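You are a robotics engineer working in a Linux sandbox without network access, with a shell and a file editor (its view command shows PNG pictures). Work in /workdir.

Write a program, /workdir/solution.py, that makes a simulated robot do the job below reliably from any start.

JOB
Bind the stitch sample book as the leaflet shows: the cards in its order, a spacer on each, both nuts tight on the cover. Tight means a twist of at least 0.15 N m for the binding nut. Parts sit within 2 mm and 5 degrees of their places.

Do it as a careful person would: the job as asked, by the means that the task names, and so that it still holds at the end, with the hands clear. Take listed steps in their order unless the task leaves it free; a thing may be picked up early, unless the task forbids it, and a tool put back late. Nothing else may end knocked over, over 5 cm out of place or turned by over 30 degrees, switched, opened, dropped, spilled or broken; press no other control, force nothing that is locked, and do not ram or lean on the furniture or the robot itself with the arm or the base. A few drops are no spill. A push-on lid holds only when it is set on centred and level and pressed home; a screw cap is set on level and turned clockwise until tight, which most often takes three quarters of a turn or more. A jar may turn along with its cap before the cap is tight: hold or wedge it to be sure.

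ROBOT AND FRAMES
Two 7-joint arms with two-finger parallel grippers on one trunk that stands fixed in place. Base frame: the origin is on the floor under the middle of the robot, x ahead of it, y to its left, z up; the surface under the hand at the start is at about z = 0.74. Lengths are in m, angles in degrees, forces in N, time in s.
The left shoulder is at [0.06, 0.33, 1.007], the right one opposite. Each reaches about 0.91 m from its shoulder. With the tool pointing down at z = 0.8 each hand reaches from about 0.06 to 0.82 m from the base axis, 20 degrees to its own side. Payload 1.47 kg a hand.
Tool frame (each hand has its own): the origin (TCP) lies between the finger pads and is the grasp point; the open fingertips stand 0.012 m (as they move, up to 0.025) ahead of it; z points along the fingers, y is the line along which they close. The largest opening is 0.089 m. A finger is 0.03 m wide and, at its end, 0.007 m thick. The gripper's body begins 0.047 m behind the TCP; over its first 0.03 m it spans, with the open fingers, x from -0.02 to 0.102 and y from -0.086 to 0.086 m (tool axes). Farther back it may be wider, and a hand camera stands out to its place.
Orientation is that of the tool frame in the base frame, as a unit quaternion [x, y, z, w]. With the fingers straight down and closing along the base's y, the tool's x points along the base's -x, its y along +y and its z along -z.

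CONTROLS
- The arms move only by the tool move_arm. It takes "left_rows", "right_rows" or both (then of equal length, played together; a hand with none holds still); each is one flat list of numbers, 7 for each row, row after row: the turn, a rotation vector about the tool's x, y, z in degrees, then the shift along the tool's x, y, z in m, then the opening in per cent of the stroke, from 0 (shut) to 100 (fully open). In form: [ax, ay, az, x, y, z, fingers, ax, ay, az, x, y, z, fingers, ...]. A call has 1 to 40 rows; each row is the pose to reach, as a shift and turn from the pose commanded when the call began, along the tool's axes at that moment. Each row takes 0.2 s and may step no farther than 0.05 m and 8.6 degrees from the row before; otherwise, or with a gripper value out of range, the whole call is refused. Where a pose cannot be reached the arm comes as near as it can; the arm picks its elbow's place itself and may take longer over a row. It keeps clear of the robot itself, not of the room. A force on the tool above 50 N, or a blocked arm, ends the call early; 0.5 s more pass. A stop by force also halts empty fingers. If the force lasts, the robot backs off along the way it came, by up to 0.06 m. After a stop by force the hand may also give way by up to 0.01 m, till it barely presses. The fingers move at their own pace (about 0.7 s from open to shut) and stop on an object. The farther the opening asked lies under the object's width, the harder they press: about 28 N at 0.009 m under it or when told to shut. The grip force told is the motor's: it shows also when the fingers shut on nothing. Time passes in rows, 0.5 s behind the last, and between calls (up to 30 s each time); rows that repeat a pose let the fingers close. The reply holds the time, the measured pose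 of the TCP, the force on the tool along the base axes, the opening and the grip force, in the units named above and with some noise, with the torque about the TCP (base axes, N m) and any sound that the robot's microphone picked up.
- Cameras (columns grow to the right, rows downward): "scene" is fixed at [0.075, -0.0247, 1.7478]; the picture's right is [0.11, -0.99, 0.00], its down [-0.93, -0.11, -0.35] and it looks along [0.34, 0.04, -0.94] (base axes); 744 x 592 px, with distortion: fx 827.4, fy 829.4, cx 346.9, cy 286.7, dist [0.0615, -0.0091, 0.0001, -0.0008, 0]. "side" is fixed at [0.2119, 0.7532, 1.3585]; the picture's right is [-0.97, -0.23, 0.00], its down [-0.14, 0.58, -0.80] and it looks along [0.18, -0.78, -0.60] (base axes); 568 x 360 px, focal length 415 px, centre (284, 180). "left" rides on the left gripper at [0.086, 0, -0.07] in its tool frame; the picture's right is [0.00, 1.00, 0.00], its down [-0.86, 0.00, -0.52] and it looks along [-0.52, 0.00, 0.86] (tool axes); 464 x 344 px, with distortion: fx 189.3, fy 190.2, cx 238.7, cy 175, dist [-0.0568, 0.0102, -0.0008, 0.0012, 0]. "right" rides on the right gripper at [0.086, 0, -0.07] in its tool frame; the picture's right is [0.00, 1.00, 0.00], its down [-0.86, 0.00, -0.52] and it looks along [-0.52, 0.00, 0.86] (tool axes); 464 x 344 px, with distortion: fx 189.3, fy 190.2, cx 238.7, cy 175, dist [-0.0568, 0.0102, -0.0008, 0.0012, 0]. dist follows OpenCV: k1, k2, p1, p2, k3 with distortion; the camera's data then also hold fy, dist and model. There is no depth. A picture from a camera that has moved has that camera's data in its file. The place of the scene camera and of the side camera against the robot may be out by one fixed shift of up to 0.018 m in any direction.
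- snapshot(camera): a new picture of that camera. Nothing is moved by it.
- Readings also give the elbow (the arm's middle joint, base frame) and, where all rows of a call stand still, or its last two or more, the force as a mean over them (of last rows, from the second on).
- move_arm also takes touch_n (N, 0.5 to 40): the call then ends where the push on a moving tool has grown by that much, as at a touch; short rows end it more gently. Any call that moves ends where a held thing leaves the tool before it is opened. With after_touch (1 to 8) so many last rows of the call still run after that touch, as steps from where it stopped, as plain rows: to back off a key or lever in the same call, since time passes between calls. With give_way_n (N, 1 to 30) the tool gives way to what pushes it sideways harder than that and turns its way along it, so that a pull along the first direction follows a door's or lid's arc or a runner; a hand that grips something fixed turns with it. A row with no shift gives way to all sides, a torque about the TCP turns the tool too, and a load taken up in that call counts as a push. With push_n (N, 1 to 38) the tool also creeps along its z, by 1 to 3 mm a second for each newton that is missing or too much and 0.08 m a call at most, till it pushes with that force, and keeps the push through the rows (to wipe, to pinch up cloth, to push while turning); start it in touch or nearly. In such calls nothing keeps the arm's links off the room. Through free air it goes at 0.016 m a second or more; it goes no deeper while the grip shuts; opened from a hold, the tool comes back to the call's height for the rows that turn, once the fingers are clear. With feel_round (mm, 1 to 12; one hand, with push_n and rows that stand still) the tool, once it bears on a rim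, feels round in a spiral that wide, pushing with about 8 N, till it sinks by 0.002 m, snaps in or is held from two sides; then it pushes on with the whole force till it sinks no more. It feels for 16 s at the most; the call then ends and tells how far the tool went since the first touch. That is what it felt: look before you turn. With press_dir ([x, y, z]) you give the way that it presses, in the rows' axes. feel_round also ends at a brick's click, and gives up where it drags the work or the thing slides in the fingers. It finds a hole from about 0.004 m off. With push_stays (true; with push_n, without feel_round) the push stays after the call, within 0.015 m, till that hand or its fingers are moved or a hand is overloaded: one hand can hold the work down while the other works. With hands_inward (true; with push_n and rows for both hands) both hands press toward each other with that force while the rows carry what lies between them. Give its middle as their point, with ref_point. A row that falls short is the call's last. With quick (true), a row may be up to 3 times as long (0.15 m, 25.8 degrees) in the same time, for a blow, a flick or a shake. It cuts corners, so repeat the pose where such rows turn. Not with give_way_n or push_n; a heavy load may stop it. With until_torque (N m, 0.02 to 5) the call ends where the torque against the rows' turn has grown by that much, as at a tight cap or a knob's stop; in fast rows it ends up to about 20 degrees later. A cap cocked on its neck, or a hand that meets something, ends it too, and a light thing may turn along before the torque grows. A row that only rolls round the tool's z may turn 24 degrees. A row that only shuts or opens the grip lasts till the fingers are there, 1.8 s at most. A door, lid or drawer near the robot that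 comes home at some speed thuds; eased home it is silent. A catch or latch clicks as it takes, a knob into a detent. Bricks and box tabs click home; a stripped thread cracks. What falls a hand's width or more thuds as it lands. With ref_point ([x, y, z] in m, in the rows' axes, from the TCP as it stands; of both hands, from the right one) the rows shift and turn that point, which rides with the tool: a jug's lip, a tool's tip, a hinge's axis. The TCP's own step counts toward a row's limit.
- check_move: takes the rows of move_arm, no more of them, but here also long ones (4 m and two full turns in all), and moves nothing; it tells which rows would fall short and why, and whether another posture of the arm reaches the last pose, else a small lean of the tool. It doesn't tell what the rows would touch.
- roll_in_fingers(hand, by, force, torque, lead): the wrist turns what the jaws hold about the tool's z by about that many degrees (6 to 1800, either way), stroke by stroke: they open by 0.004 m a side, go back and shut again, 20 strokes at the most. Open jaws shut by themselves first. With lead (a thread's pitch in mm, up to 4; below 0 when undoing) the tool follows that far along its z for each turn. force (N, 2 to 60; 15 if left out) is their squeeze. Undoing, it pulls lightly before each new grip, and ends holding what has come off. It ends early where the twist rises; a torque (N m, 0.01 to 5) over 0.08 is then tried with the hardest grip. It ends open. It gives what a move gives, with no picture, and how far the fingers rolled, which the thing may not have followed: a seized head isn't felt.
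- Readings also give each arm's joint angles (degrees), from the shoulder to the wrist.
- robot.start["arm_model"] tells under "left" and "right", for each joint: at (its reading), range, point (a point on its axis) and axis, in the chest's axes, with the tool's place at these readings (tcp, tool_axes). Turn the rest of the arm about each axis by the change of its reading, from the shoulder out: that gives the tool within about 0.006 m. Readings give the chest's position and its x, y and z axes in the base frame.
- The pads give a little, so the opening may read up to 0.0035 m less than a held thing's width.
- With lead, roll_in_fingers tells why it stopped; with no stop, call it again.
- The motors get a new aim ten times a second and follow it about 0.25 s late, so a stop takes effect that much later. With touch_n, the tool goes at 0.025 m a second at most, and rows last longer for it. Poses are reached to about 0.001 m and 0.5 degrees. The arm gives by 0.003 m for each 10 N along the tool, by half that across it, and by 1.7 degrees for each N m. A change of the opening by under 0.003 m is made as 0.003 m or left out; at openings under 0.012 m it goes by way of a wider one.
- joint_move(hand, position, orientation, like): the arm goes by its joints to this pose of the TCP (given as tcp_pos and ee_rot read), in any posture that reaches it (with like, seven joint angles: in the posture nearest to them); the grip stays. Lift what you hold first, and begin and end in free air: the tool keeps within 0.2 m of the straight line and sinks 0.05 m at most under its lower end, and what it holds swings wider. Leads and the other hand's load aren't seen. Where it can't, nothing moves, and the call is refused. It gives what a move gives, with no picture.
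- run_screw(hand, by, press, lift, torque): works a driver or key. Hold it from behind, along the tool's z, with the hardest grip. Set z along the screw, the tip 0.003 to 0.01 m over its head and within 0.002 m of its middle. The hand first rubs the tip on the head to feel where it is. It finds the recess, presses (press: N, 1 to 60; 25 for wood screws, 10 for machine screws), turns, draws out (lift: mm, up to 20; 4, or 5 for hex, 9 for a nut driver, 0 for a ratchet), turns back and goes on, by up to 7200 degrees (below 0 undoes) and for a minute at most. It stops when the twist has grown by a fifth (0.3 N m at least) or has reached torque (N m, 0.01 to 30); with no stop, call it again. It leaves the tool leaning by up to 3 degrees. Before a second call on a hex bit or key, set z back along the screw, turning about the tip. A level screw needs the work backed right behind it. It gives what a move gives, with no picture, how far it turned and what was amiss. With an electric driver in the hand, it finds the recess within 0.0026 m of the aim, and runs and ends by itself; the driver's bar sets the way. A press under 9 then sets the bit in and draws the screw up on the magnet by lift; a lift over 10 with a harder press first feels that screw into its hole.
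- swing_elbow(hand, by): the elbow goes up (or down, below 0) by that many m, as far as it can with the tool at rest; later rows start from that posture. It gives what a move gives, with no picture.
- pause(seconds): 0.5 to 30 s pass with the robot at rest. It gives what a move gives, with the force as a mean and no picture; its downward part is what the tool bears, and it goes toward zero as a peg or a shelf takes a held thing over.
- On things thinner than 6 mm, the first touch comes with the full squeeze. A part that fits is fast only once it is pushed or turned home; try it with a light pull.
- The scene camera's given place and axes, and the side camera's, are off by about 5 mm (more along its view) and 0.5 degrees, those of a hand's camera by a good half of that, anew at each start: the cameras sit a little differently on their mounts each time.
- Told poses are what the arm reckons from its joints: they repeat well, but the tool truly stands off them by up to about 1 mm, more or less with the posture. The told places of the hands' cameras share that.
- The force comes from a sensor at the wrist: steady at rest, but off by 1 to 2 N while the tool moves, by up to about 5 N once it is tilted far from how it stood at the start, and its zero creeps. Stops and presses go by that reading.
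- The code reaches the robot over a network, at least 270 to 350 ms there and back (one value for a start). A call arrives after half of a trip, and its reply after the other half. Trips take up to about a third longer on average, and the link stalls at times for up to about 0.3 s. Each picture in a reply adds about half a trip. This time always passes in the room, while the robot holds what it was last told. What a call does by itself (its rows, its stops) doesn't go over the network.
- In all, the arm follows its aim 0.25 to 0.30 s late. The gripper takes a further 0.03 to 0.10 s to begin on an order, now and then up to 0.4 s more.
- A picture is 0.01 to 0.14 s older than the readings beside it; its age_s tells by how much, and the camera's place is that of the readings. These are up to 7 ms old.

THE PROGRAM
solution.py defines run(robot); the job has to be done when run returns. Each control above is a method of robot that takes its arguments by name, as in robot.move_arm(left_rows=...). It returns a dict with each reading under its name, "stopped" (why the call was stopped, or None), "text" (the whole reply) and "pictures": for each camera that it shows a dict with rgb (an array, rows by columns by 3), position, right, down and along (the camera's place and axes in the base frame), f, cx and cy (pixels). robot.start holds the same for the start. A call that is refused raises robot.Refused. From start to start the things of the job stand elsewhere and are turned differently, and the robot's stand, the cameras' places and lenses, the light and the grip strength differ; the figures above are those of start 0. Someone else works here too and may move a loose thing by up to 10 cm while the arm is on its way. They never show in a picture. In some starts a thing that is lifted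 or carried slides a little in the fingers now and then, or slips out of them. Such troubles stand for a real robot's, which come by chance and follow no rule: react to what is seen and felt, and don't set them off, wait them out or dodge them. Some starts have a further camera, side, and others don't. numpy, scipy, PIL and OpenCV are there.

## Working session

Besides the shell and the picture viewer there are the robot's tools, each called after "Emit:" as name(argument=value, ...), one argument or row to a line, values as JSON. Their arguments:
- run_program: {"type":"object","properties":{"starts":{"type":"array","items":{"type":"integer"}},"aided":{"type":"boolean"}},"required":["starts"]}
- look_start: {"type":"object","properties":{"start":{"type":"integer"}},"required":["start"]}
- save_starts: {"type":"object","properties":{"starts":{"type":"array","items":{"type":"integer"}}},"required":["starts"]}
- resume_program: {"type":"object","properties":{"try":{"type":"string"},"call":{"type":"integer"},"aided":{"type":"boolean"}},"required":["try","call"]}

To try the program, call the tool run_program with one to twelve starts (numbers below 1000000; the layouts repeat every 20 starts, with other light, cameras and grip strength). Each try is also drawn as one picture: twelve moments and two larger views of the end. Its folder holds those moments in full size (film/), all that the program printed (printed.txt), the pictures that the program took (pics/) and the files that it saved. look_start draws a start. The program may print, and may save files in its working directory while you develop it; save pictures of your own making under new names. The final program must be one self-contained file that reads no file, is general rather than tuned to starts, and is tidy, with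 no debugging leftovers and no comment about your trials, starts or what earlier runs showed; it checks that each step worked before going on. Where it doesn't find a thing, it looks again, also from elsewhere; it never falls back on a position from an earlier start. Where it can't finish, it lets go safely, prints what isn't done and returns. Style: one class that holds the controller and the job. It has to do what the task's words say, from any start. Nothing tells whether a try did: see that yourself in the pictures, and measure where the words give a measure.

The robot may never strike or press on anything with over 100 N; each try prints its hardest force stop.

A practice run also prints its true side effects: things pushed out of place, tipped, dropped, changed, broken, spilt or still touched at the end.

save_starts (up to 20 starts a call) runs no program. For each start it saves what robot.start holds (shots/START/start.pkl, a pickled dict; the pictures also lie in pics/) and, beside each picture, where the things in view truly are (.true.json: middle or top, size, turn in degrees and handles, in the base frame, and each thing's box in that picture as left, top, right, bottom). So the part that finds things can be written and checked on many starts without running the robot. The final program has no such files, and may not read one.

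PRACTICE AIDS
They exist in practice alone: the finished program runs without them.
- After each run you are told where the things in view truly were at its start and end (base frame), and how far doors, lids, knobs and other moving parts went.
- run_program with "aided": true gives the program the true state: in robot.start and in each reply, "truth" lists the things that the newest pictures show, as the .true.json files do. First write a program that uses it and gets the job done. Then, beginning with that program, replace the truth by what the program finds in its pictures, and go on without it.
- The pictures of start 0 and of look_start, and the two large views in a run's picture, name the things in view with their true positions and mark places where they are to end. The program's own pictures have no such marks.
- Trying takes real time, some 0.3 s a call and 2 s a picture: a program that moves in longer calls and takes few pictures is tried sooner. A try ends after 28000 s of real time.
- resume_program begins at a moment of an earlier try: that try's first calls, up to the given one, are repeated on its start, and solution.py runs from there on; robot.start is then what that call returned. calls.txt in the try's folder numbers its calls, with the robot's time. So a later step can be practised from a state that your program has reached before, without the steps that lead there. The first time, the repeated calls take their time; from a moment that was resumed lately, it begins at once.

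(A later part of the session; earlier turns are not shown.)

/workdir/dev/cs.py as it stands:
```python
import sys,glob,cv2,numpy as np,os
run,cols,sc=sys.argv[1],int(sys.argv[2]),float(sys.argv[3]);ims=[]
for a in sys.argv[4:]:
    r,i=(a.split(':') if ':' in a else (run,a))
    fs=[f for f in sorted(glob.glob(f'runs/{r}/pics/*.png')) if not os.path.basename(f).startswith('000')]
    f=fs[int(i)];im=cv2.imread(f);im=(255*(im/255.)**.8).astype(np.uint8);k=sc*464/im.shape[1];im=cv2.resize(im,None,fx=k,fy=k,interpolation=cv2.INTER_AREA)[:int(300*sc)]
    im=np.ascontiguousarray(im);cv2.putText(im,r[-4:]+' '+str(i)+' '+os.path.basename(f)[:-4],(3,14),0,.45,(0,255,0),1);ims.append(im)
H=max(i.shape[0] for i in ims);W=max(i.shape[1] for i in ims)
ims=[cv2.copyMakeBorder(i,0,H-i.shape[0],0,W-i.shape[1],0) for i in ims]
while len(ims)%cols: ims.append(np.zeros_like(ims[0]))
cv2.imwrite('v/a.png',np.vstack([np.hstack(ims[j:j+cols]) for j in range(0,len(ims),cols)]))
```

```bash
cd /workdir && python3 dev/cs.py 032_start1217 4 1.0 11 12 14 18 20 21 22 24 25 27 28 29 30 32 33 35 && awk '/STAGE ready/{c=1} c' runs/032_start1217/trace.txt | grep -v "^survey" | sed -n 1,125p | cut -c1-175
```

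```text
STAGE ready 95.0 166 33
   #34 t102 w173 r n15 (0.4524 -0.2141 0.8376) y90 j-73 e[-0.2 0.2 -0.0 | 0.08 0.08 0.22] F(0 -0.1 0.2) Tz0.00 g76.2/0    
   #35 PIC 10 right
plan (right True False 0.2146  [0.0 0.0 15.6 | 0.00 -0.00 180.00])
   #36 t105 w177 r n3 (0.4483 -0.2243 0.8378) y90 j-75 e[-0.2 -0.0 -0.2 | 0.16 -0.00 -0.17] F(-0.1 0.1 0) Tz0.00 g70.0/0    
   #37 t108 w180 r n13 (0.4481 -0.2246 0.7755) y90 j-70 e[-0.5 -0.2 -0.3 | 0.16 -0.00 -0.17] F(-0.1 -0.2 0) Tz0.00 g70.0/0 {'touch_n': 4}   
   #38 t110 w183 r n2 (0.4479 -0.2246 0.7756) y90 j-70 e[-0.5 -0.4 -0.4 | 0.16 -0.00 -0.17] F(-0.2 -0.2 0.1) Tz0.00 g56.1/27    
   #39 t113 w186 r n7 (0.4484 -0.2243 0.8381) y90 j-75 e[-0.1 0.1 -0.5 | 0.05 -0.08 -0.06] F(-0.2 0.1 -0.2) Tz0.00 g56.1/28    
   #40 t115 w189 r n8 (0.6105 -0.11 0.8268) y90 j-59 e[-0.3 -0.1 -0.2 | -0.08 -0.08 0.04] F(-0.3 -0.1 -0.1) Tz0.00 g56.1/27    
   #41 t118 w194 r n9 (0.6108 0.0606 0.8266) y90 j-46 e[0.3 0.1 -0.0 | -0.08 0.08 0.04] F(-0.3 -0.1 -0.2) Tz0.01 g56.1/28    
   #42 PIC 11 right
held card 0.9 [-0.1 -0.3 -0.3 | 0.59 -0.38 -0.02] [611.1 61.2 810.7 | 0.36 -0.75 -90.06]
jig 0.96 [-0.2 0.4 -0.8 | 0.00 0.00 0.04]
   #43 t120 w198 r n7 (0.6238 0.0602 0.8155) y90 j-48 e[-0.1 0.5 0.4 | -0.27 -0.06 -0.02] F(-0.4 -0.1 0.1) Tz0.00 g49.3/0   stopped in row 6 (right hand): the held thing left 
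   #44 t122 w200 r n4 (0.6232 0.0603 0.8373) y90 j-48 e[0.1 -0.2 0.3 | -0.13 0.03 -0.02] F(-0.3 -0.1 0) Tz0.00 g49.3/0    
   #45 t123 w202 r n2 (0.6232 0.0602 0.8371) y90 j-48 e[-0.1 -0.2 0.4 | -0.11 0.03 -0.02] F(-0.2 -0.1 0) Tz0.00 g70.0/0    
   #46 t125 w203 r n3 (0.6232 0.0602 0.8371) y90 j-48 e[-0.0 -0.1 0.5 | -0.08 0.02 -0.01] F(-0.3 0.1 0.1) Tz0.00 g70.0/0    
   #47 t127 w205 r n4 (0.6232 0.0807 0.8756) y90 j-48 e[-0.2 -0.1 -0.0 | 0.08 0.08 -0.20] F(-0.3 -0.3 -0.2) Tz0.00 g88.7/0    
   #48 PIC 12 right
   #49 t129 w207 r n4 (0.5632 0.0307 0.8753) y90 j-46 e[-0.3 -0.1 0.3 | -0.16 0.00 -0.20] F(-0.2 -0.1 0.1) Tz0.00 g88.7/0    
   #50 PIC 13 right
   #51 t131 w211 r n5 (0.6649 0.0198 0.8756) y90 j-54 e[-0.2 0.3 -0.0 | -0.08 -0.08 0.04] F(-0.4 -0.2 0.2) Tz0.00 g88.7/0    
   #52 PIC 14 right
plan (right True True -13.53 A [0.0 26.1 18.9 | 0.04 78.94 161.75])
   #53 t143 w231 r n4 (0.6298 0.0609 0.838) y90 j-48 e[0.0 0.2 0.4 | -0.08 -0.08 0.02] F(-0.1 -0.3 0) Tz0.00 g50.7/0    
   #54 t145 w234 r n6 (0.6298 0.0608 0.808) y90 j-48 e[-0.1 0.2 0.5 | -0.08 -0.08 -0.06] F(-0.2 -0.1 0.1) Tz0.01 g50.7/0 {'touch_n': 4}   
   #55 t146 w235 r n2 (0.6297 0.061 0.8083) y90 j-48 e[0.1 0.1 0.2 | -0.08 -0.08 -0.06] F(-0.1 -0.2 0.1) Tz0.00 g29.9/0    
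   #56 t148 w238 r n2 (0.6315 0.0619 0.8149) y90 j-48 e[1.0 1.9 -6.4 | -0.47 0.18 0.12] F(0 -0.1 7.2) Tz0.00 g2.7/24  ASTRAY  
   #57 t149 w240 r n4 (0.6295 0.0608 0.8315) y90 j-48 e[-1.1 -1.9 6.1 | 0.41 -0.24 -0.16] F(-0.2 0 -0.3) Tz0.00 g2.7/25  ASTRAY  
   #58 t151 w241 r n3 (0.6296 0.0608 0.8377) y90 j-48 e[-0.0 0.1 -0.1 | 0.00 -0.00 0.08] F(-0.2 -0.1 -0.2) Tz-0.01 g2.7/25    
aside [159.3 0.0 12.4 | 20.73 -20.87 -88.04]
   #59 t156 w248 r n19 (0.6239 -0.1181 0.8371) y-0 j-2 e[-0.2 0.3 0.4 | -0.04 -0.08 0.20] F(0.2 -0.1 0.3) Tz0.01 g2.7/25    
   #60 t159 w252 r n13 (0.6243 -0.1178 0.8059) y-0 j-4 e[0.2 -0.2 -0.0 | -0.04 0.03 0.16] F(0.1 -0.2 0.7) Tz0.01 g2.7/25 {'touch_n': 3}  stopped in row 10 (right hand): TOUCH 
   #61 t161 w254 r n2 (0.6239 -0.1175 0.8058) y-0 j-4 e[-0.2 -0.4 0.2 | -0.04 0.03 0.16] F(0.1 -0.1 0.4) Tz0.01 g69.7/0    
   #62 t162 w256 r n5 (0.6238 -0.1326 0.8375) y-0 j-4 e[-0.2 -0.1 0.1 | -0.03 -0.08 0.16] F(0.1 -0.2 0.3) Tz0.01 g69.7/0    
   #63 t164 w258 r n6 (0.6436 -0.0987 0.8765) y0 j23 e[0.6 0.2 -0.9 | -0.00 0.23 -0.11] F(-0.3 -0.3 0) Tz0.01 g88.7/0    
   #64 PIC 15 right
   #65 t167 w260 r n4 (0.5927 -0.0384 0.8759) y0 j31 e[-0.1 -0.2 -0.3 | -0.00 0.23 -0.11] F(-0.2 -0.1 0) Tz0.01 g88.7/0    
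   #66 PIC 16 right
   #67 t169 w263 r n6 (0.5928 -0.1591 0.8755) y0 j19 e[-0.3 0.5 0.1 | 0.23 -0.11 0.00] F(-0.3 0.1 0) Tz0.00 g88.7/0    
   #68 PIC 17 right
plan (right True True -0.6732 S [26.1 0.0 20.4 | -0.00 6.00 0.00])
   #69 t183 w284 r n22 (0.5916 -0.1228 0.8405) y165 j-127 e[0.1 0.7 0.2 | 0.09 0.17 0.05] F(-0.4 -0.2 0) Tz0.02 g69.7/0    
   #70 t185 w286 r n4 (0.5912 -0.1199 0.8377) y180 j-141 e[0.1 0.4 -0.1 | -0.36 0.04 -0.03] F(-0.2 -0.2 -0.1) Tz0.01 g69.7/0    
   #71 t188 w288 r n13 (0.5984 -0.1207 0.7742) y180 j-138 e[-0.1 -0.3 -0.2 | -0.36 0.04 -0.03] F(-0.2 -0.2 0.3) Tz0.02 g69.7/0 {'touch_n': 4}   
   #72 t190 w289 r n5 (0.5984 -0.1202 0.7669) y180 j-137 e[-0.1 0.2 0.0 | -0.24 0.04 0.08] F(-0.4 -0.2 0.5) Tz0.01 g70.0/1 {'touch_n': 3}  stopped in row 5 (right hand): TOUCH
   #73 t192 w291 r n3 (0.5984 -0.1202 0.7697) y180 j-137 e[-0.1 0.2 0.0 | -0.36 0.04 -0.03] F(-0.3 -0.3 0.2) Tz0.02 g69.7/0    
   #74 t194 w292 r n2 (0.5985 -0.1202 0.77) y180 j-137 e[-0.2 0.1 -0.3 | 0.18 0.15 0.07] F(0.1 -0.3 0.5) Tz0.00 g56.1/28    
   #75 t196 w295 r n7 (0.5912 -0.1205 0.8378) y180 j-141 e[0.0 -0.2 -0.2 | 0.03 0.00 0.06] F(-0.3 -0.3 -0.4) Tz0.01 g56.1/28    
   #76 t201 w300 r n21 (0.6033 -0.13 0.8375) y13 j8 e[-0.1 0.5 0.1 | 0.06 0.01 0.16] F(-0.3 -0.3 -0.4) Tz0.00 g56.1/27    
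   #77 t205 w304 r n16 (0.6103 -0.1355 0.8299) y-90 j98 e[0.3 0.5 0.1 | -0.03 0.09 -0.11] F(-0.2 -0.3 -0.1) Tz0.00 g56.1/28    
   #78 t208 w307 r n9 (0.6107 0.0348 0.8299) y-90 j115 e[0.0 0.2 0.1 | -0.03 0.09 -0.20] F(0 -0.4 -0.1) Tz0.01 g56.1/28    
   #79 PIC 18 right
held card 0.91 [0.0 -0.4 -0.6 | 0.77 0.21 -0.09] [610.6 61.0 810.2 | 0.71 -0.58 -89.98]
jig 1 [0.3 -0.2 -0.5 | 0.00 0.00 0.06]
   #80 t211 w312 r n7 (0.6237 0.0347 0.8194) y-90 j114 e[0.1 -0.2 0.2 | 0.10 0.04 -0.07] F(-0.2 -0.2 -0.2) Tz0.01 g56.1/28    
   #81 t213 w314 r n6 (0.6245 0.0347 0.8156) y-90 j115 e[0.1 -1.0 -0.0 | 0.41 0.04 0.01] F(-0.6 -0.3 0.8) Tz0.00 g56.1/28 {'touch_n': 3}  stopped in row 5 (right hand): TOUCH 
   #82 t215 w316 r n4 (0.6245 0.0349 0.8156) y-90 j115 e[-0.1 -1.0 -0.0 | 0.49 -0.05 0.09] F(-0.5 0 0.6) Tz0.00 g56.1/28 {'touch_n': 4}  stopped in row 4 (right hand): TOUCH 
   #83 t216 w318 r n4 (0.6245 0.0346 0.8155) y-90 j115 e[0.1 -1.0 -0.1 | 0.25 0.20 0.18] F(-0.6 -0.2 0.7) Tz-0.01 g56.1/28 {'touch_n': 6}  stopped in row 4 (right hand): TOUCH
   #84 t218 w321 r n4 (0.6238 0.0345 0.8377) y-90 j115 e[0.2 -0.3 -0.2 | 0.25 0.20 0.18] F(-0.4 -0.2 -0.4) Tz0.00 g56.1/28    
   #85 t220 w323 r n4 (0.6117 0.0347 0.831) y-90 j115 e[0.2 -0.1 -0.4 | -0.13 -0.04 0.27] F(-0.3 -0.2 -0.2) Tz0.00 g56.1/28    
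   #86 PIC 19 right
held card 0.88 [0.0 0.0 -0.0 | -0.07 -0.26 -0.02] [611.1 60.8 810.8 | -0.40 -0.10 -90.34]
jig 0.82 [0.5 -0.2 -0.6 | 0.00 0.00 0.02]
   #87 t223 w327 r n7 (0.6236 0.0345 0.8195) y-90 j114 e[0.2 -0.1 0.0 | -0.06 -0.10 -0.20] F(-0.3 0 -0.2) Tz0.00 g56.1/28    
   #88 t224 w329 r n6 (0.6241 0.0348 0.8156) y-90 j114 e[-0.2 -0.6 -0.1 | -0.05 -0.08 -0.16] F(-0.3 -0.2 0.5) Tz0.01 g56.1/28 {'touch_n': 3}  stopped in row 4 (right hand): TO
   #89 t226 w332 r n4 (0.6242 0.0348 0.8155) y-90 j114 e[-0.2 -0.7 0.0 | 0.28 -0.08 -0.18] F(-0.4 0 0.6) Tz0.00 g56.1/28 {'touch_n': 4}  stopped in row 4 (right hand): TOUCH 
   #90 t228 w335 r n4 (0.6243 0.0347 0.8155) y-90 j114 e[-0.1 -0.8 0.0 | 0.20 -0.00 -0.01] F(-0.6 -0.4 1.1) Tz-0.01 g56.1/28 {'touch_n': 6}  stopped in row 4 (right hand): TOU
   #91 t230 w337 r n4 (0.6237 0.0345 0.8374) y-90 j115 e[0.1 -0.2 0.2 | 0.20 -0.00 -0.01] F(-0.3 -0.1 -0.2) Tz0.00 g56.1/28    
   #92 t232 w339 r n4 (0.6115 0.0348 0.8304) y-90 j115 e[0.0 0.1 0.1 | 0.19 -0.02 -0.05] F(-0.2 -0.2 -0.2) Tz0.01 g56.1/27    
   #93 PIC 20 right
held card 0.86 [0.0 -0.0 -0.2 | 0.27 -0.23 -0.01] [611.1 61.0 810.1 | 0.15 -0.61 -90.01]
jig 1 [-0.0 -0.2 -0.7 | 0.00 0.00 0.04]
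   #94 t234 w343 r n7 (0.6251 0.0345 0.8194) y-90 j114 e[0.2 -0.3 0.2 | -0.02 -0.12 -0.05] F(-0.3 -0.1 -0.1) Tz0.00 g56.1/28    
   #95 t236 w345 r n6 (0.626 0.0348 0.8158) y-90 j114 e[-0.2 -1.1 -0.1 | 0.06 -0.01 -0.04] F(-0.4 -0.3 1.1) Tz0.00 g56.1/28 {'touch_n': 3}  stopped in row 5 (right hand): TOUC
   #96 t238 w347 r n4 (0.6261 0.0348 0.8154) y-90 j114 e[-0.2 -1.2 -0.0 | 0.39 -0.01 0.02] F(-0.3 -0.1 0.1) Tz0.00 g56.1/28 {'touch_n': 4}  stopped in row 4 (right hand): TOUC
   #97 t240 w349 r n4 (0.6259 0.035 0.8096) y-90 j114 e[-0.4 -1.0 -0.5 | -0.02 -0.09 -0.04] F(0.2 -0.2 0.1) Tz0.02 g56.1/28 {'touch_n': 6}   
   #98 PIC 21 right
held card 0.82 [1.5 -0.0 -0.0 | 0.49 0.20 -0.00] [625.2 59.5 790.0 | 0.66 -0.15 -90.11]
   #99 t242 w353 r n18 (0.6257 0.0351 0.8066) y-90 j114 e[-0.5 -0.8 -0.0 | -0.01 -0.09 0.12] F(-0.3 -0.2 1) Tz0.01 g56.1/28 {'touch_n': 3}  stopped in row 4 (right hand): TOUC
   #100 t243 w356 r n17 (0.6262 0.0352 0.8066) y-90 j114 e[-0.6 -1.3 -0.0 | -0.01 -0.09 0.12] F(-0.5 0 1) Tz0.00 g56.1/28 {'touch_n': 4}  stopped in row 4 (right hand): TOUCH 
   #101 t248 w362 r n17 (0.6259 0.0351 0.7759) y-90 j113 e[-0.7 -1.0 -1.9 | 0.23 -0.50 0.03] F(-0.5 -0.1 3) Tz0.00 g56.1/28 {'touch_n': 6}   
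   #102 t249 w363 r n2 (0.6256 0.0344 0.7738) y-90 j113 e[0.2 -0.7 0.1 | -0.09 -0.01 0.13] F(-0.2 -0.2 0.1) Tz0.00 g70.0/0    
   #103 t252 w365 r n7 (0.6253 0.0352 0.8375) y-90 j114 e[-0.6 -0.3 0.1 | -0.07 -0.01 0.10] F(-0.4 -0.3 -0.1) Tz0.00 g70.0/0    
   #104 t257 w371 r n22 (0.3453 -0.3538 0.9956) y75 j-66 e[0.7 -0.3 0.0 | -0.24 -0.02 -0.14] F(-0.3 -0.1 0.1) Tz0.01 g70.0/0    
   #105 t259 w373 r n4 (0.3201 -0.3899 1.01) y90 j-82 e[0.1 0.1 -0.4 | 0.16 0.00 0.08] F(-0.3 -0.1 -0.1) Tz0.01 g70.0/0    
   #106 t263 w377 l n15 (0.6469 0.0604 0.8353) y-90 j62 e[0.3 -0.2 1.1 | -0.24 -0.08 0.11] F(-0.3 -0.4 -0.6) Tz0.00 g0.0/20    
   #107 t266 w380 l n12 (0.6472 0.0614 0.7796) y-90 j61 e[-0.7 -0.5 1.1 | -0.24 -0.08 -0.06] F(-0.4 -0.3 -0.3) Tz0.00 g0.0/20 {'touch_n': 4}   
   #108 t268 w382 l n5 (0.6471 0.0616 0.7787) y-90 j61 e[-0.9 -0.4 -0.1 | -0.24 -0.08 -0.06] F(-0.2 -0.2 0.6) Tz0.00 g0.0/22 {'touch_n': 4}  stopped in row 3 (left hand): TOUC
   #109 t270 w385 l n6 (0.6465 0.011 0.8362) y-90 j58 e[-0.3 -0.2 0.2 | -0.24 -0.08 -0.06] F(-0.2 -0.1 -0.5) Tz0.00 g0.0/20    
   #110 t271 w386 l n4 (0.6461 0.0108 0.8186) y-90 j57 e[-0.1 0.2 0.1 | -0.16 -0.16 0.03] F(-0.1 0 -0.5) Tz0.00 g0.0/20 {'touch_n': 2.5}   
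   #111 t273 w389 l n5 (0.6463 0.0108 0.8145) y-90 j57 e[-0.1 0.0 0.0 | -0.24 -0.08 0.03] F(-0.6 -0.1 0.1) Tz0.00 g0.0/22 {'touch_n': 2.5}  stopped in row 5 (left hand): TOUCH
REFERENCE 2 -0.2
   #112 t275 w391 l n5 (0.6463 0.0612 0.836) y-90 j61 e[-0.5 0.4 0.2 | -0.24 -0.08 0.11] F(-0.2 -0.1 -0.5) Tz0.01 g0.0/20    
   #113 t278 w394 l n12 (0.647 0.0609 0.7803) y-90 j61 e[-0.2 -0.3 0.2 | -0.24 -0.08 0.03] F(0.1 -0.4 -0.3) Tz0.01 g0.0/20 {'touch_n': 4}   
   #114 t280 w396 l n5 (0.6475 0.0604 0.7786) y-90 j61 e[0.3 -0.8 -0.0 | -0.24 -0.08 0.03] F(0.1 -0.8 0.1) Tz0.00 g0.0/22 {'touch_n': 4}  stopped in row 5 (left hand): TOUCH 
pressed 0 0 2.1
   #115 t284 w401 l n15 (0.6474 0.0603 0.7784) y-90 j61 e[0.4 -0.7 -1.0 | -0.16 -0.16 0.03] F(0.1 -0.4 2.2) Tz0.00 g0.0/22    
   #116 t286 w403 l n3 (0.6472 0.0603 0.7785) y-90 j61 e[0.3 -0.4 -0.9 | 0.03 -0.13 0.10] F(0.4 -0.6 1.1) Tz-0.01 g0.0/22 {'touch_n': 5}  stopped in row 3 (left hand): TOUCH 
pressed 0 0 2
   #117 t290 w409 l n15 (0.6472 0.0604 0.7784) y-90 j61 e[0.2 -0.4 -2.0 | 0.11 -0.21 0.10] F(1.2 -1.2 1.8) Tz-0.01 g0.0/22    
   #118 t291 w411 l n3 (0.6471 0.0604 0.7785) y-90 j61 e[0.1 -0.2 -1.7 | 0.01 -0.09 -0.08] F(0.6 -0.4 1.2) Tz-0.01 g0.0/23 {'touch_n': 5}  stopped in row 3 (left hand): TOUCH 
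pressed 0 0 2
   #119 t295 w416 l n15 (0.6478 0.0605 0.7784) y-90 j61 e[0.0 -0.9 -2.8 | 0.01 -0.09 -0.08] F(-0.5 -0.3 1.9) Tz0.01 g0.0/22    
   #120 t296 w418 l n2 (0.6477 0.0607 0.7785) y-90 j61 e[-0.2 -0.6 -2.4 | 0.09 0.01 -0.06] F(0.1 -0.7 0.6) Tz0.00 g0.0/22 {'touch_n': 5}  stopped in row 2 (left hand): TOUCH 
   #121 t299 w420 l n7 (0.647 0.0611 0.8381) y-90 j61 e[-0.6 0.1 -1.9 | 0.09 0.01 -0.06] F(-0.1 -0.4 -1) Tz0.01 g0.0/20    
   #122 t301 w421 l n4 (0.6243 0.0392 0.876) y-90 j58 e[-0.1 -0.1 -1.8 | 0.08 0.08 -0.20] F(-0.1 -0.1 -0.7) Tz0.00 g88.7/0    
   #123 PIC 22 left
   #124 t303 w424 l n4 (0.6842 0.0898 0.8754) y-90 j65 e[-0.8 0.1 -1.2 | 0.08 0.08 -0.20] F(-0.2 -0.3 -0.5) Tz0.00 g88.7/0    
   #125 PIC 23 left
   #126 t305 w427 l n5 (0.5634 0.0892 0.8754) y-90 j60 e[-0.1 0.9 -1.2 | 0.08 0.24 -0.20] F(-0.2 -0.3 -0.4) Tz0.00 g88.7/0    
   #127 PIC 24 left
plan (left True True -11.33  [-24.4 0.3 15.8 | -0.86 -1.33 0.01])
   #128 t317 w447 l n5 (0.6466 0.0609 0.8365) y-90 j61 e[-0.2 0.1 -0.3 | -0.16 -0.00 0.11] F(-0.3 -0.5 -0.6) Tz0.01 g0.0/23    
   #129 t320 w451 l n12 (0.6472 0.0609 0.781) y-90 j60 e[-0.2 -0.5 -0.5 | -0.16 -0.00 0.11] F(-0.2 -0.3 -0.4) Tz0.01 g0.0/23 {'touch_n': 4}   
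   #130 t322 w454 l n5 (0.6476 0.0607 0.7787) y-90 j60 e[-0.0 -0.9 0.0 | -0.08 0.08 0.11] F(-0.2 -0.1 0) Tz0.01 g0.0/22 {'touch_n': 4}  stopped in row 5 (left hand): TOUCH 
   #131 t324 w456 l n6 (0.6463 0.0103 0.8357) y-90 j57 e[0.4 0.0 0.5 | -0.08 0.08 0.11] F(-0.2 -0.2 -0.7) Tz0.00 g0.0/23    
   #132 t326 w458 l n4 (0.6465 0.0111 0.8181) y-90 j57 e[-0.4 -0.2 0.4 | -0.16 -0.00 0.11] F(-0.3 -0.2 -0.7) Tz0.00 g0.0/23 {'touch_n': 2.5}   
   #133 t328 w460 l n5 (0.6469 0.0106 0.8147) y-90 j57 e[0.1 -0.6 -0.0 | -0.16 -0.00 0.11] F(-0.5 0.1 -0.1) Tz0.01 g0.0/23 {'touch_n': 2.5}  stopped in row 5 (left hand): TOUC
REFERENCE 2.2 0.2
   #134 t330 w462 l n5 (0.6466 0.0604 0.8362) y-90 j60 e[0.3 0.1 0.2 | -0.08 0.08 0.11] F(-0.2 -0.2 -0.3) Tz0.00 g0.0/23    
   #135 t333 w466 l n12 (0.6465 0.0605 0.7801) y-90 j60 e[0.2 0.2 0.6 | -0.16 -0.00 0.11] F(-0.2 -0.5 -0.6) Tz0.00 g0.0/23 {'touch_n': 4}   
   #136 t335 w468 l n5 (0.6467 0.0603 0.7786) y-90 j60 e[0.4 0.0 0.0 | -0.08 0.08 0.11] F(-0.2 0 0.2) Tz0.00 g0.0/22 {'touch_n': 4}  stopped in row 4 (left hand): TOUCH 
pressed 0 0 1.9
   #137 t339 w475 l n15 (0.6467 0.0602 0.7785) y-90 j60 e[0.5 0.0 -1.1 | -0.08 0.08 0.11] F(0.8 -1.1 1.8) Tz-0.01 g0.0/22    
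```

View /workdir/v/a.png

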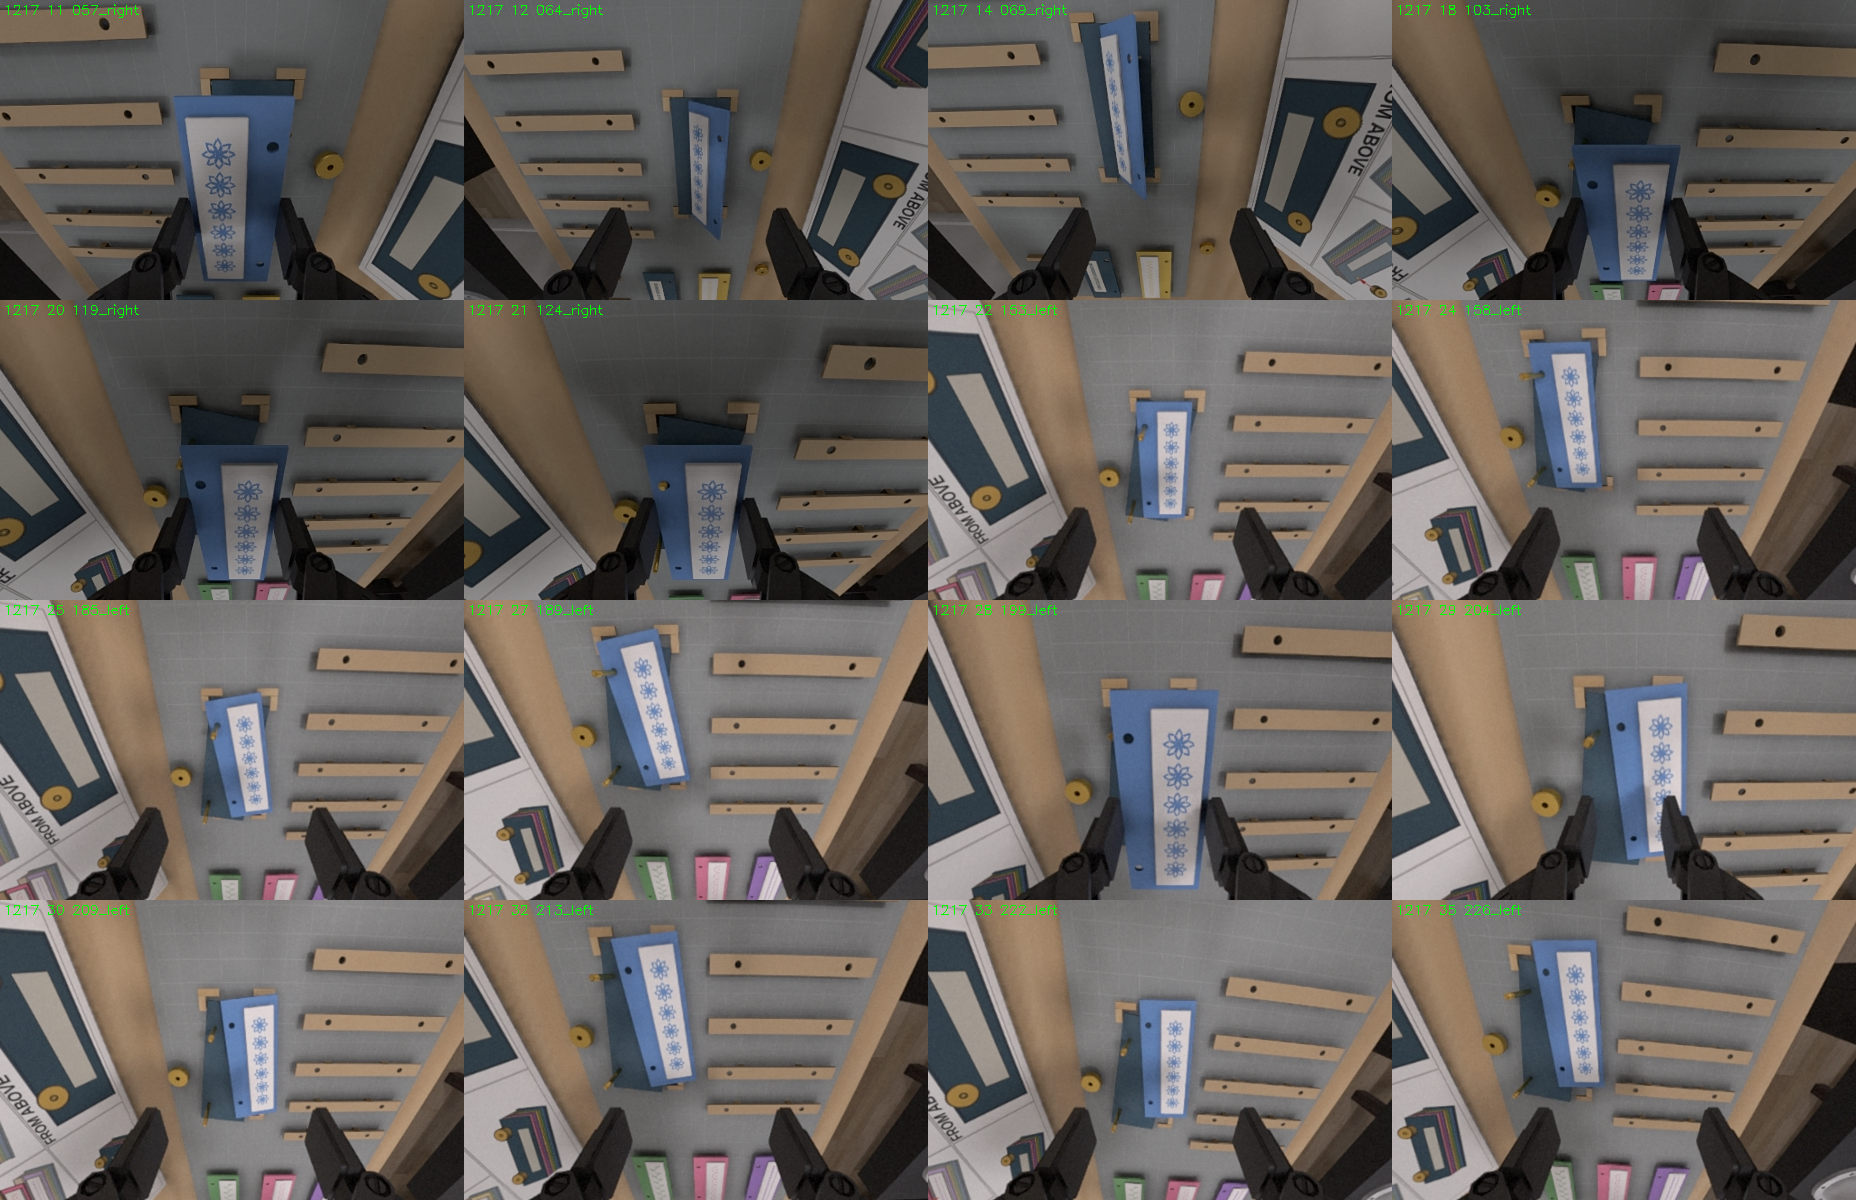

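```bash
cd /workdir && sed -n 150,200p src/a_vision.py; grep -n "^def fit" -A62 src/a_vision.py; grep -n "^def likeliest" -A22 src/a_vision.py; grep -n "^def askew" -A6 src/*.py; grep -n "^def find_flat" -A42 src/b_find.py
```

```text
    return patch(xs + x, ys + y, z)


def mirrored(edges):
    return np.vstack([edges * (sx, sy, 1, sx, sy, 1) for sx in (1, -1) for sy in (1, -1)])


def make_shape(name, size, edges, spine=0, face=None, white=None, colour=None, raised=(), rests=()):
    """spine: where along y the holes lie. face, white: points of its own colour and of its label.
    colour: its tint. raised, rests: slabs that stand on it, and those that it is laid out on."""
    length, width, height = np.array(size) * MM
    return SimpleNamespace(name=name, length=length, width=width, height=height, edges=np.vstack(edges),
                           spine=spine * MM, face=face, white=white, colour=colour,
                           top=np.vstack([slab(*size[:2]), *raised]), rests=rests)


TAN = np.array([0.15, 0.28])    # a spacer's tint
HOLES = [ring(-50, 20, 3), ring(50, 20, 3)]
BARS = [slab(8, 44, x, 0, -3) for x in (-40, 40)]
CARD = make_shape('card', (150, 56, 3), [outline(-75, 75, -28, 28), outline(-66, 66, -23, 7, 2.8), *HOLES], 20,
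                  face=patch(steps(40, 8), (15, 19, 23)), white=patch((-62, -60, 60, 62), steps(9, 3) - 8, 2.8),
                  raised=[slab(132, 30, 0, -8, 2.8)], rests=BARS)
COVER = make_shape('front cover', (150, 56, 3), [outline(-75, 75, -28, 28), outline(-50, 50, -20, 2, 0.2), *HOLES], 20,
                   face=patch(steps(40, 8), (10, 16, 22)), white=patch(steps(45, 9), (-17, -1)), rests=BARS)
SPACER = make_shape('spacer', (150, 16, 3), [outline(-75, 75, -8, 8), ring(-50, 0, 3), ring(50, 0, 3)],
                    face=patch((-66, -60, -36, -24, -12, 0, 12, 24, 36, 60, 66), (-3, 0, 3)), colour=TAN,
                    rests=[slab(8, 12, x, 0, -3) for x in (-35, 35)])
LAYERS = [CARD, SPACER] * SAMPLES + [COVER]
STACK_HEIGHT = sum(shape.height for shape in LAYERS)
NUT_RIM, NUT_HOLE = ring(0, 0, 12, 36, hole=False), ring(0, 0, 2.3)
NUT = make_shape('nut', (24, 24, 13), [NUT_RIM, NUT_HOLE])
NUT_PROFILE = np.array([(11.7, -0.3), (11.9, -7.5), (6.3, -13)]) * MM     # radius and height of its outer corners
NUT_FACE = np.vstack([ring(0, 0, radius, 24)[:, :3] for radius in (4.5, 6, 7.5, 9)])
KNOB = shift(z=-0.004)      # the middle of its knurled part
# How a nut can lie: its tilt, the headings to try, how far its heading may sway, and a handicap for rarer ways.
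NUT_LIES = ((0, 1, 1, 0), (42, 16, 8, 0.03), (90, 24, 8, 0.03), (180, 1, 1, 0.03))
JIG = make_shape('jig', (170, 76, 3), [mirrored(np.vstack([
    segment((85, 17), (85, 38), (1, 0), 0, 1.5), segment((64, 38), (85, 38), (0, 1), 0, 1.5)]))],
    raised=[slab(5, 5, x / MM, 20, POST_HEIGHT / MM) for x in POSTS])
BACK = make_shape('back cover', (154, 60, 3),
                  [segment((-62, side * 30), (62, side * 30), (0, side)) for side in (1, -1)]
                  + [segment((side * 77, -15), (side * 77, 15), (side, 0), 0, 1.5) for side in (1, -1)]
                  + [JIG.edges], 20, face=patch(steps(64, 8), (-12, -4, 4, 12)))
LEAFLET = make_shape('leaflet', (420, 306, 0), [outline(-210, 210, 0, 306, 0, 16), outline(16, 186, 12, 79, 0, 8),
                                                outline(46, 157, 23, 48, 0, 8)])
LEAFLET_SLOPE = turn('x', 60)
PLATE_SKETCH = outline(-75.5, 75.5, -28.5, 28.5, 0, 8)
STRIP_SKETCH = np.vstack([outline(-75, 75, -8, 8, 0, 8), ring(-50, 0, 3, 4), ring(50, 0, 3, 4)])
LINE_SKETCH = outline(-75, 75, -2.5, 2.5, 0, 8)


430:def fit(views, shape, pose, slack, mount_slack=(0, 0), reaches=(3, 2, 1.2, 0.8), seeds=None):
431-    """Fits a shape's pose to its edges in one or more views, and with it a camera's mount if asked.
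432-
433-    slack is how far the pose may be off: x, y, z in mm and roll, pitch, yaw in degrees. Edges are
434-    sought within each of the reaches (mm) in turn, at first round the seeds, if each view has its
435-    own idea of the pose. The result's support is the share of the visible edges that lie where
436-    the pose puts them, with those along the shape and across it counted alike.
437-    """
438-    scale = np.repeat([MM, DEG, MM, DEG], 3) * np.concatenate([slack, np.repeat(mount_slack, 3)])
439-    loose = np.flatnonzero(scale)
440-
441-    def poses(values):
442-        change = np.zeros(12)
443-        change[loose] = values * scale[loose]
444-        return pose @ twist(change[:6]), twist(change[6:])
445-
446-    def misses(values):
447-        part, mount = poses(values)
448-        return np.concatenate([((project(view, carried(part, seen.points), view.camera @ mount) - seen.pixels)
449-                                * seen.across).sum(1) for view, seen in zip(views, traces)])
450-
451-    values = np.zeros(len(loose))
452-    for reach in np.maximum(np.array(reaches) * max(sharpness(view, pose) for view in views), 1.5):
453-        part, mount = poses(values)
454-        traces = [trace(view, shape, seed, reach, view.camera @ mount)
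455-                  for view, seed in zip(views, seeds or [part] * len(views))]
456-        errors, seeds = misses(values), None
457-        slopes = np.column_stack([(misses(values + 1e-3 * way) - errors) / 1e-3 for way in np.eye(len(loose))])
458-        change = np.zeros(len(loose))
459-        for width in reach * np.array([1, 0.5, 0.3, 0.2, 0.2, 0.2]):
460-            weighted = slopes.T / (1 + ((errors + slopes @ change) / width) ** 2)
461-            change = -np.linalg.solve(weighted @ slopes + np.eye(len(loose)), weighted @ errors + values)
462-        values = values + change
463-    part, mount = poses(values)
464-    agree = np.concatenate([seen.endwise for seen in traces])[np.abs(misses(values)) < 0.6]
465-    shown, whole = np.concatenate([seen.shown for seen in traces]), np.abs(shape.edges[:, 3]) > 0.7
466-    shares = [(agree == kind).sum() / max((shown == kind).sum(), 0.45 * (whole == kind).sum() * len(views))
467-              for kind in (True, False)]
468-    return SimpleNamespace(shape=shape, pose=part, mount=mount, support=float(np.sqrt(np.prod(shares))))
469-
470-
471-def best(fits):
472-    return max(fits, key=lambda found: found.support, default=None)
383:def likeliest(views, shape, poses, count=3, spread=3):
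384-    return poses[np.argsort(-agreement(views, shape, poses, spread))[:count]]
385-
386-
387-def brass_level(profile, on_rim):
388-    """What falls off along lines that lead out of a nut: yellow or glare at its rim, brightness at its hole."""
389-    logs = np.log(profile + 4)
390-    glare = np.maximum(logs[..., 0] - logs[:, -1:, 0], 0)
391-    return np.where(on_rim[:, None], tint(logs)[..., 1] + 0.5 * glare, logs[..., 0])
392-
393-
394-def trace(view, shape, pose, reach, camera):
395-    """Finds, within reach (pixels) of each visible edge point, the first clear change of colour."""
396-    points, pixels, across = seen_edges(view, shape, shape.edges, pose, camera)
397-    eye = carried(inverse(pose), camera[:3, 3])
398-    if shape is NUT:
399-        edge_on = (np.arange(len(points)) >= len(NUT_RIM)) & (abs(unit(eye)[2]) < 0.5)
400-    else:
401-        edge_on = shape.width / MM * sharpness(view, pose) * abs(eye[2]) < 4.5 * np.hypot(eye[1], eye[2])
402-    shown = visible(view, pixels - 2 * across) & visible(view, pixels + 2 * across) & ~edge_on
403-    points, pixels, across = points[shown], pixels[shown], across[shown]
404-    endwise = np.abs(shape.edges[shown, 3]) > 0.7
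405-    if not shown.any():
src/b_find.py:13:def askew(first, second):
src/b_find.py-14-    """The angle between the lengths of two flat parts."""
src/b_find.py-15-    return np.arccos(min(1.0, abs(first[:3, 0] @ second[:3, 0]))) / DEG
src/b_find.py-16-
src/b_find.py-17-
src/b_find.py-18-def in_line(first, second, across, degrees):
src/b_find.py-19-    """Whether two flat parts' poses differ by little more than a shift along their length."""
111:def find_flat(views, shape, centre, radius, count, tilted=False):
112-    """The flat parts of a shape that lie within a radius of a place, best first; level ones only, unless asked."""
113-    fits, enough = [], 0.6 if tilted or shape is BACK else 0.73
114-    for first, view in enumerate(views):
115-        for pose in sweep(view, shape, STRIP_SKETCH if shape is SPACER else PLATE_SKETCH, centre, radius, count):
116-            if any(found.support > 0.85 and apart(slid(view, found.pose, centre[2]), pose) < 0.006 for found in fits):
117-                continue
118-            found = tilted_fit(views[first:] + views[:first], shape, pose) if tilted else level_fit(view, shape, pose)
119-            if found and found.support > enough and looks_right(view, found):
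120-                found.tint = tint(shade(view, found)) if shape is CARD else None
121-                fits.append(found)
122-    return distinct(fits, lambda *poses: in_line(*poses, 0.008, 8))
123-
124-
125-def find_standing(view, centre, radius):
126-    """Rough poses of spacers that stand on a long edge: tan lines with nothing tan beside them or past their ends."""
127-    surroundings = ([patch(steps(60, 12), (y,)) for y in (-14, 14)]
128-                    + [patch((x - 4, x, x + 4), (-2, 0, 2)) for x in (-92, 92)])
129-    for pose in sweep(view, SPACER, LINE_SKETCH, centre, radius, 40, 0.6):
130-        colours = [colour_at(view, carried(pose, points)) for points in surroundings]
131-        if all(colour is not None and np.linalg.norm(tint(colour) - TAN) > 0.15 for colour in colours):
132-            yield SimpleNamespace(shape=SPACER, pose=pose @ turn('x', 90), support=0.5, tint=None)
133-
134-
135-def brass_only(view):
136-    """The view with brass shown white and all else black."""
137-    rgb = cv2.GaussianBlur(view.rgb, (0, 0), 0.7)
138-    glare = np.clip((rgb.max(-1) - 180) / 50, 0, 1)
139-    yellow = np.clip((tint(np.log(rgb + 4))[..., 1] + 0.3 * glare - 0.42) / 0.2, 0, 1)
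140-    brass = yellow * np.clip(rgb[..., 0] / 25 - 1, 0, 1)
141-    return SimpleNamespace(**{**vars(view), 'rgb': np.dstack([100 * brass.astype(np.float32)] * 3), 'maps': {}})
142-
143-
144-def brass_spots(brass, centre, radius, count):
145-    """Places, best first, where there is a round spot of brass of a nut's size."""
146-    cell = 0.0015
147-    offsets = steps(radius, cell)
148-    rgb, free = rectify(brass, shift(*centre), offsets, offsets)
149-    amount, free = rgb[..., 0] / 100, free.astype(np.float32)
150-    x, y = np.meshgrid(steps(0.024, cell), steps(0.024, cell))
151-    distance, sector = np.hypot(x, y), np.floor(np.arctan2(y, x) / (np.pi / 4)) % 8
152-
153-    def mean(mask):
```

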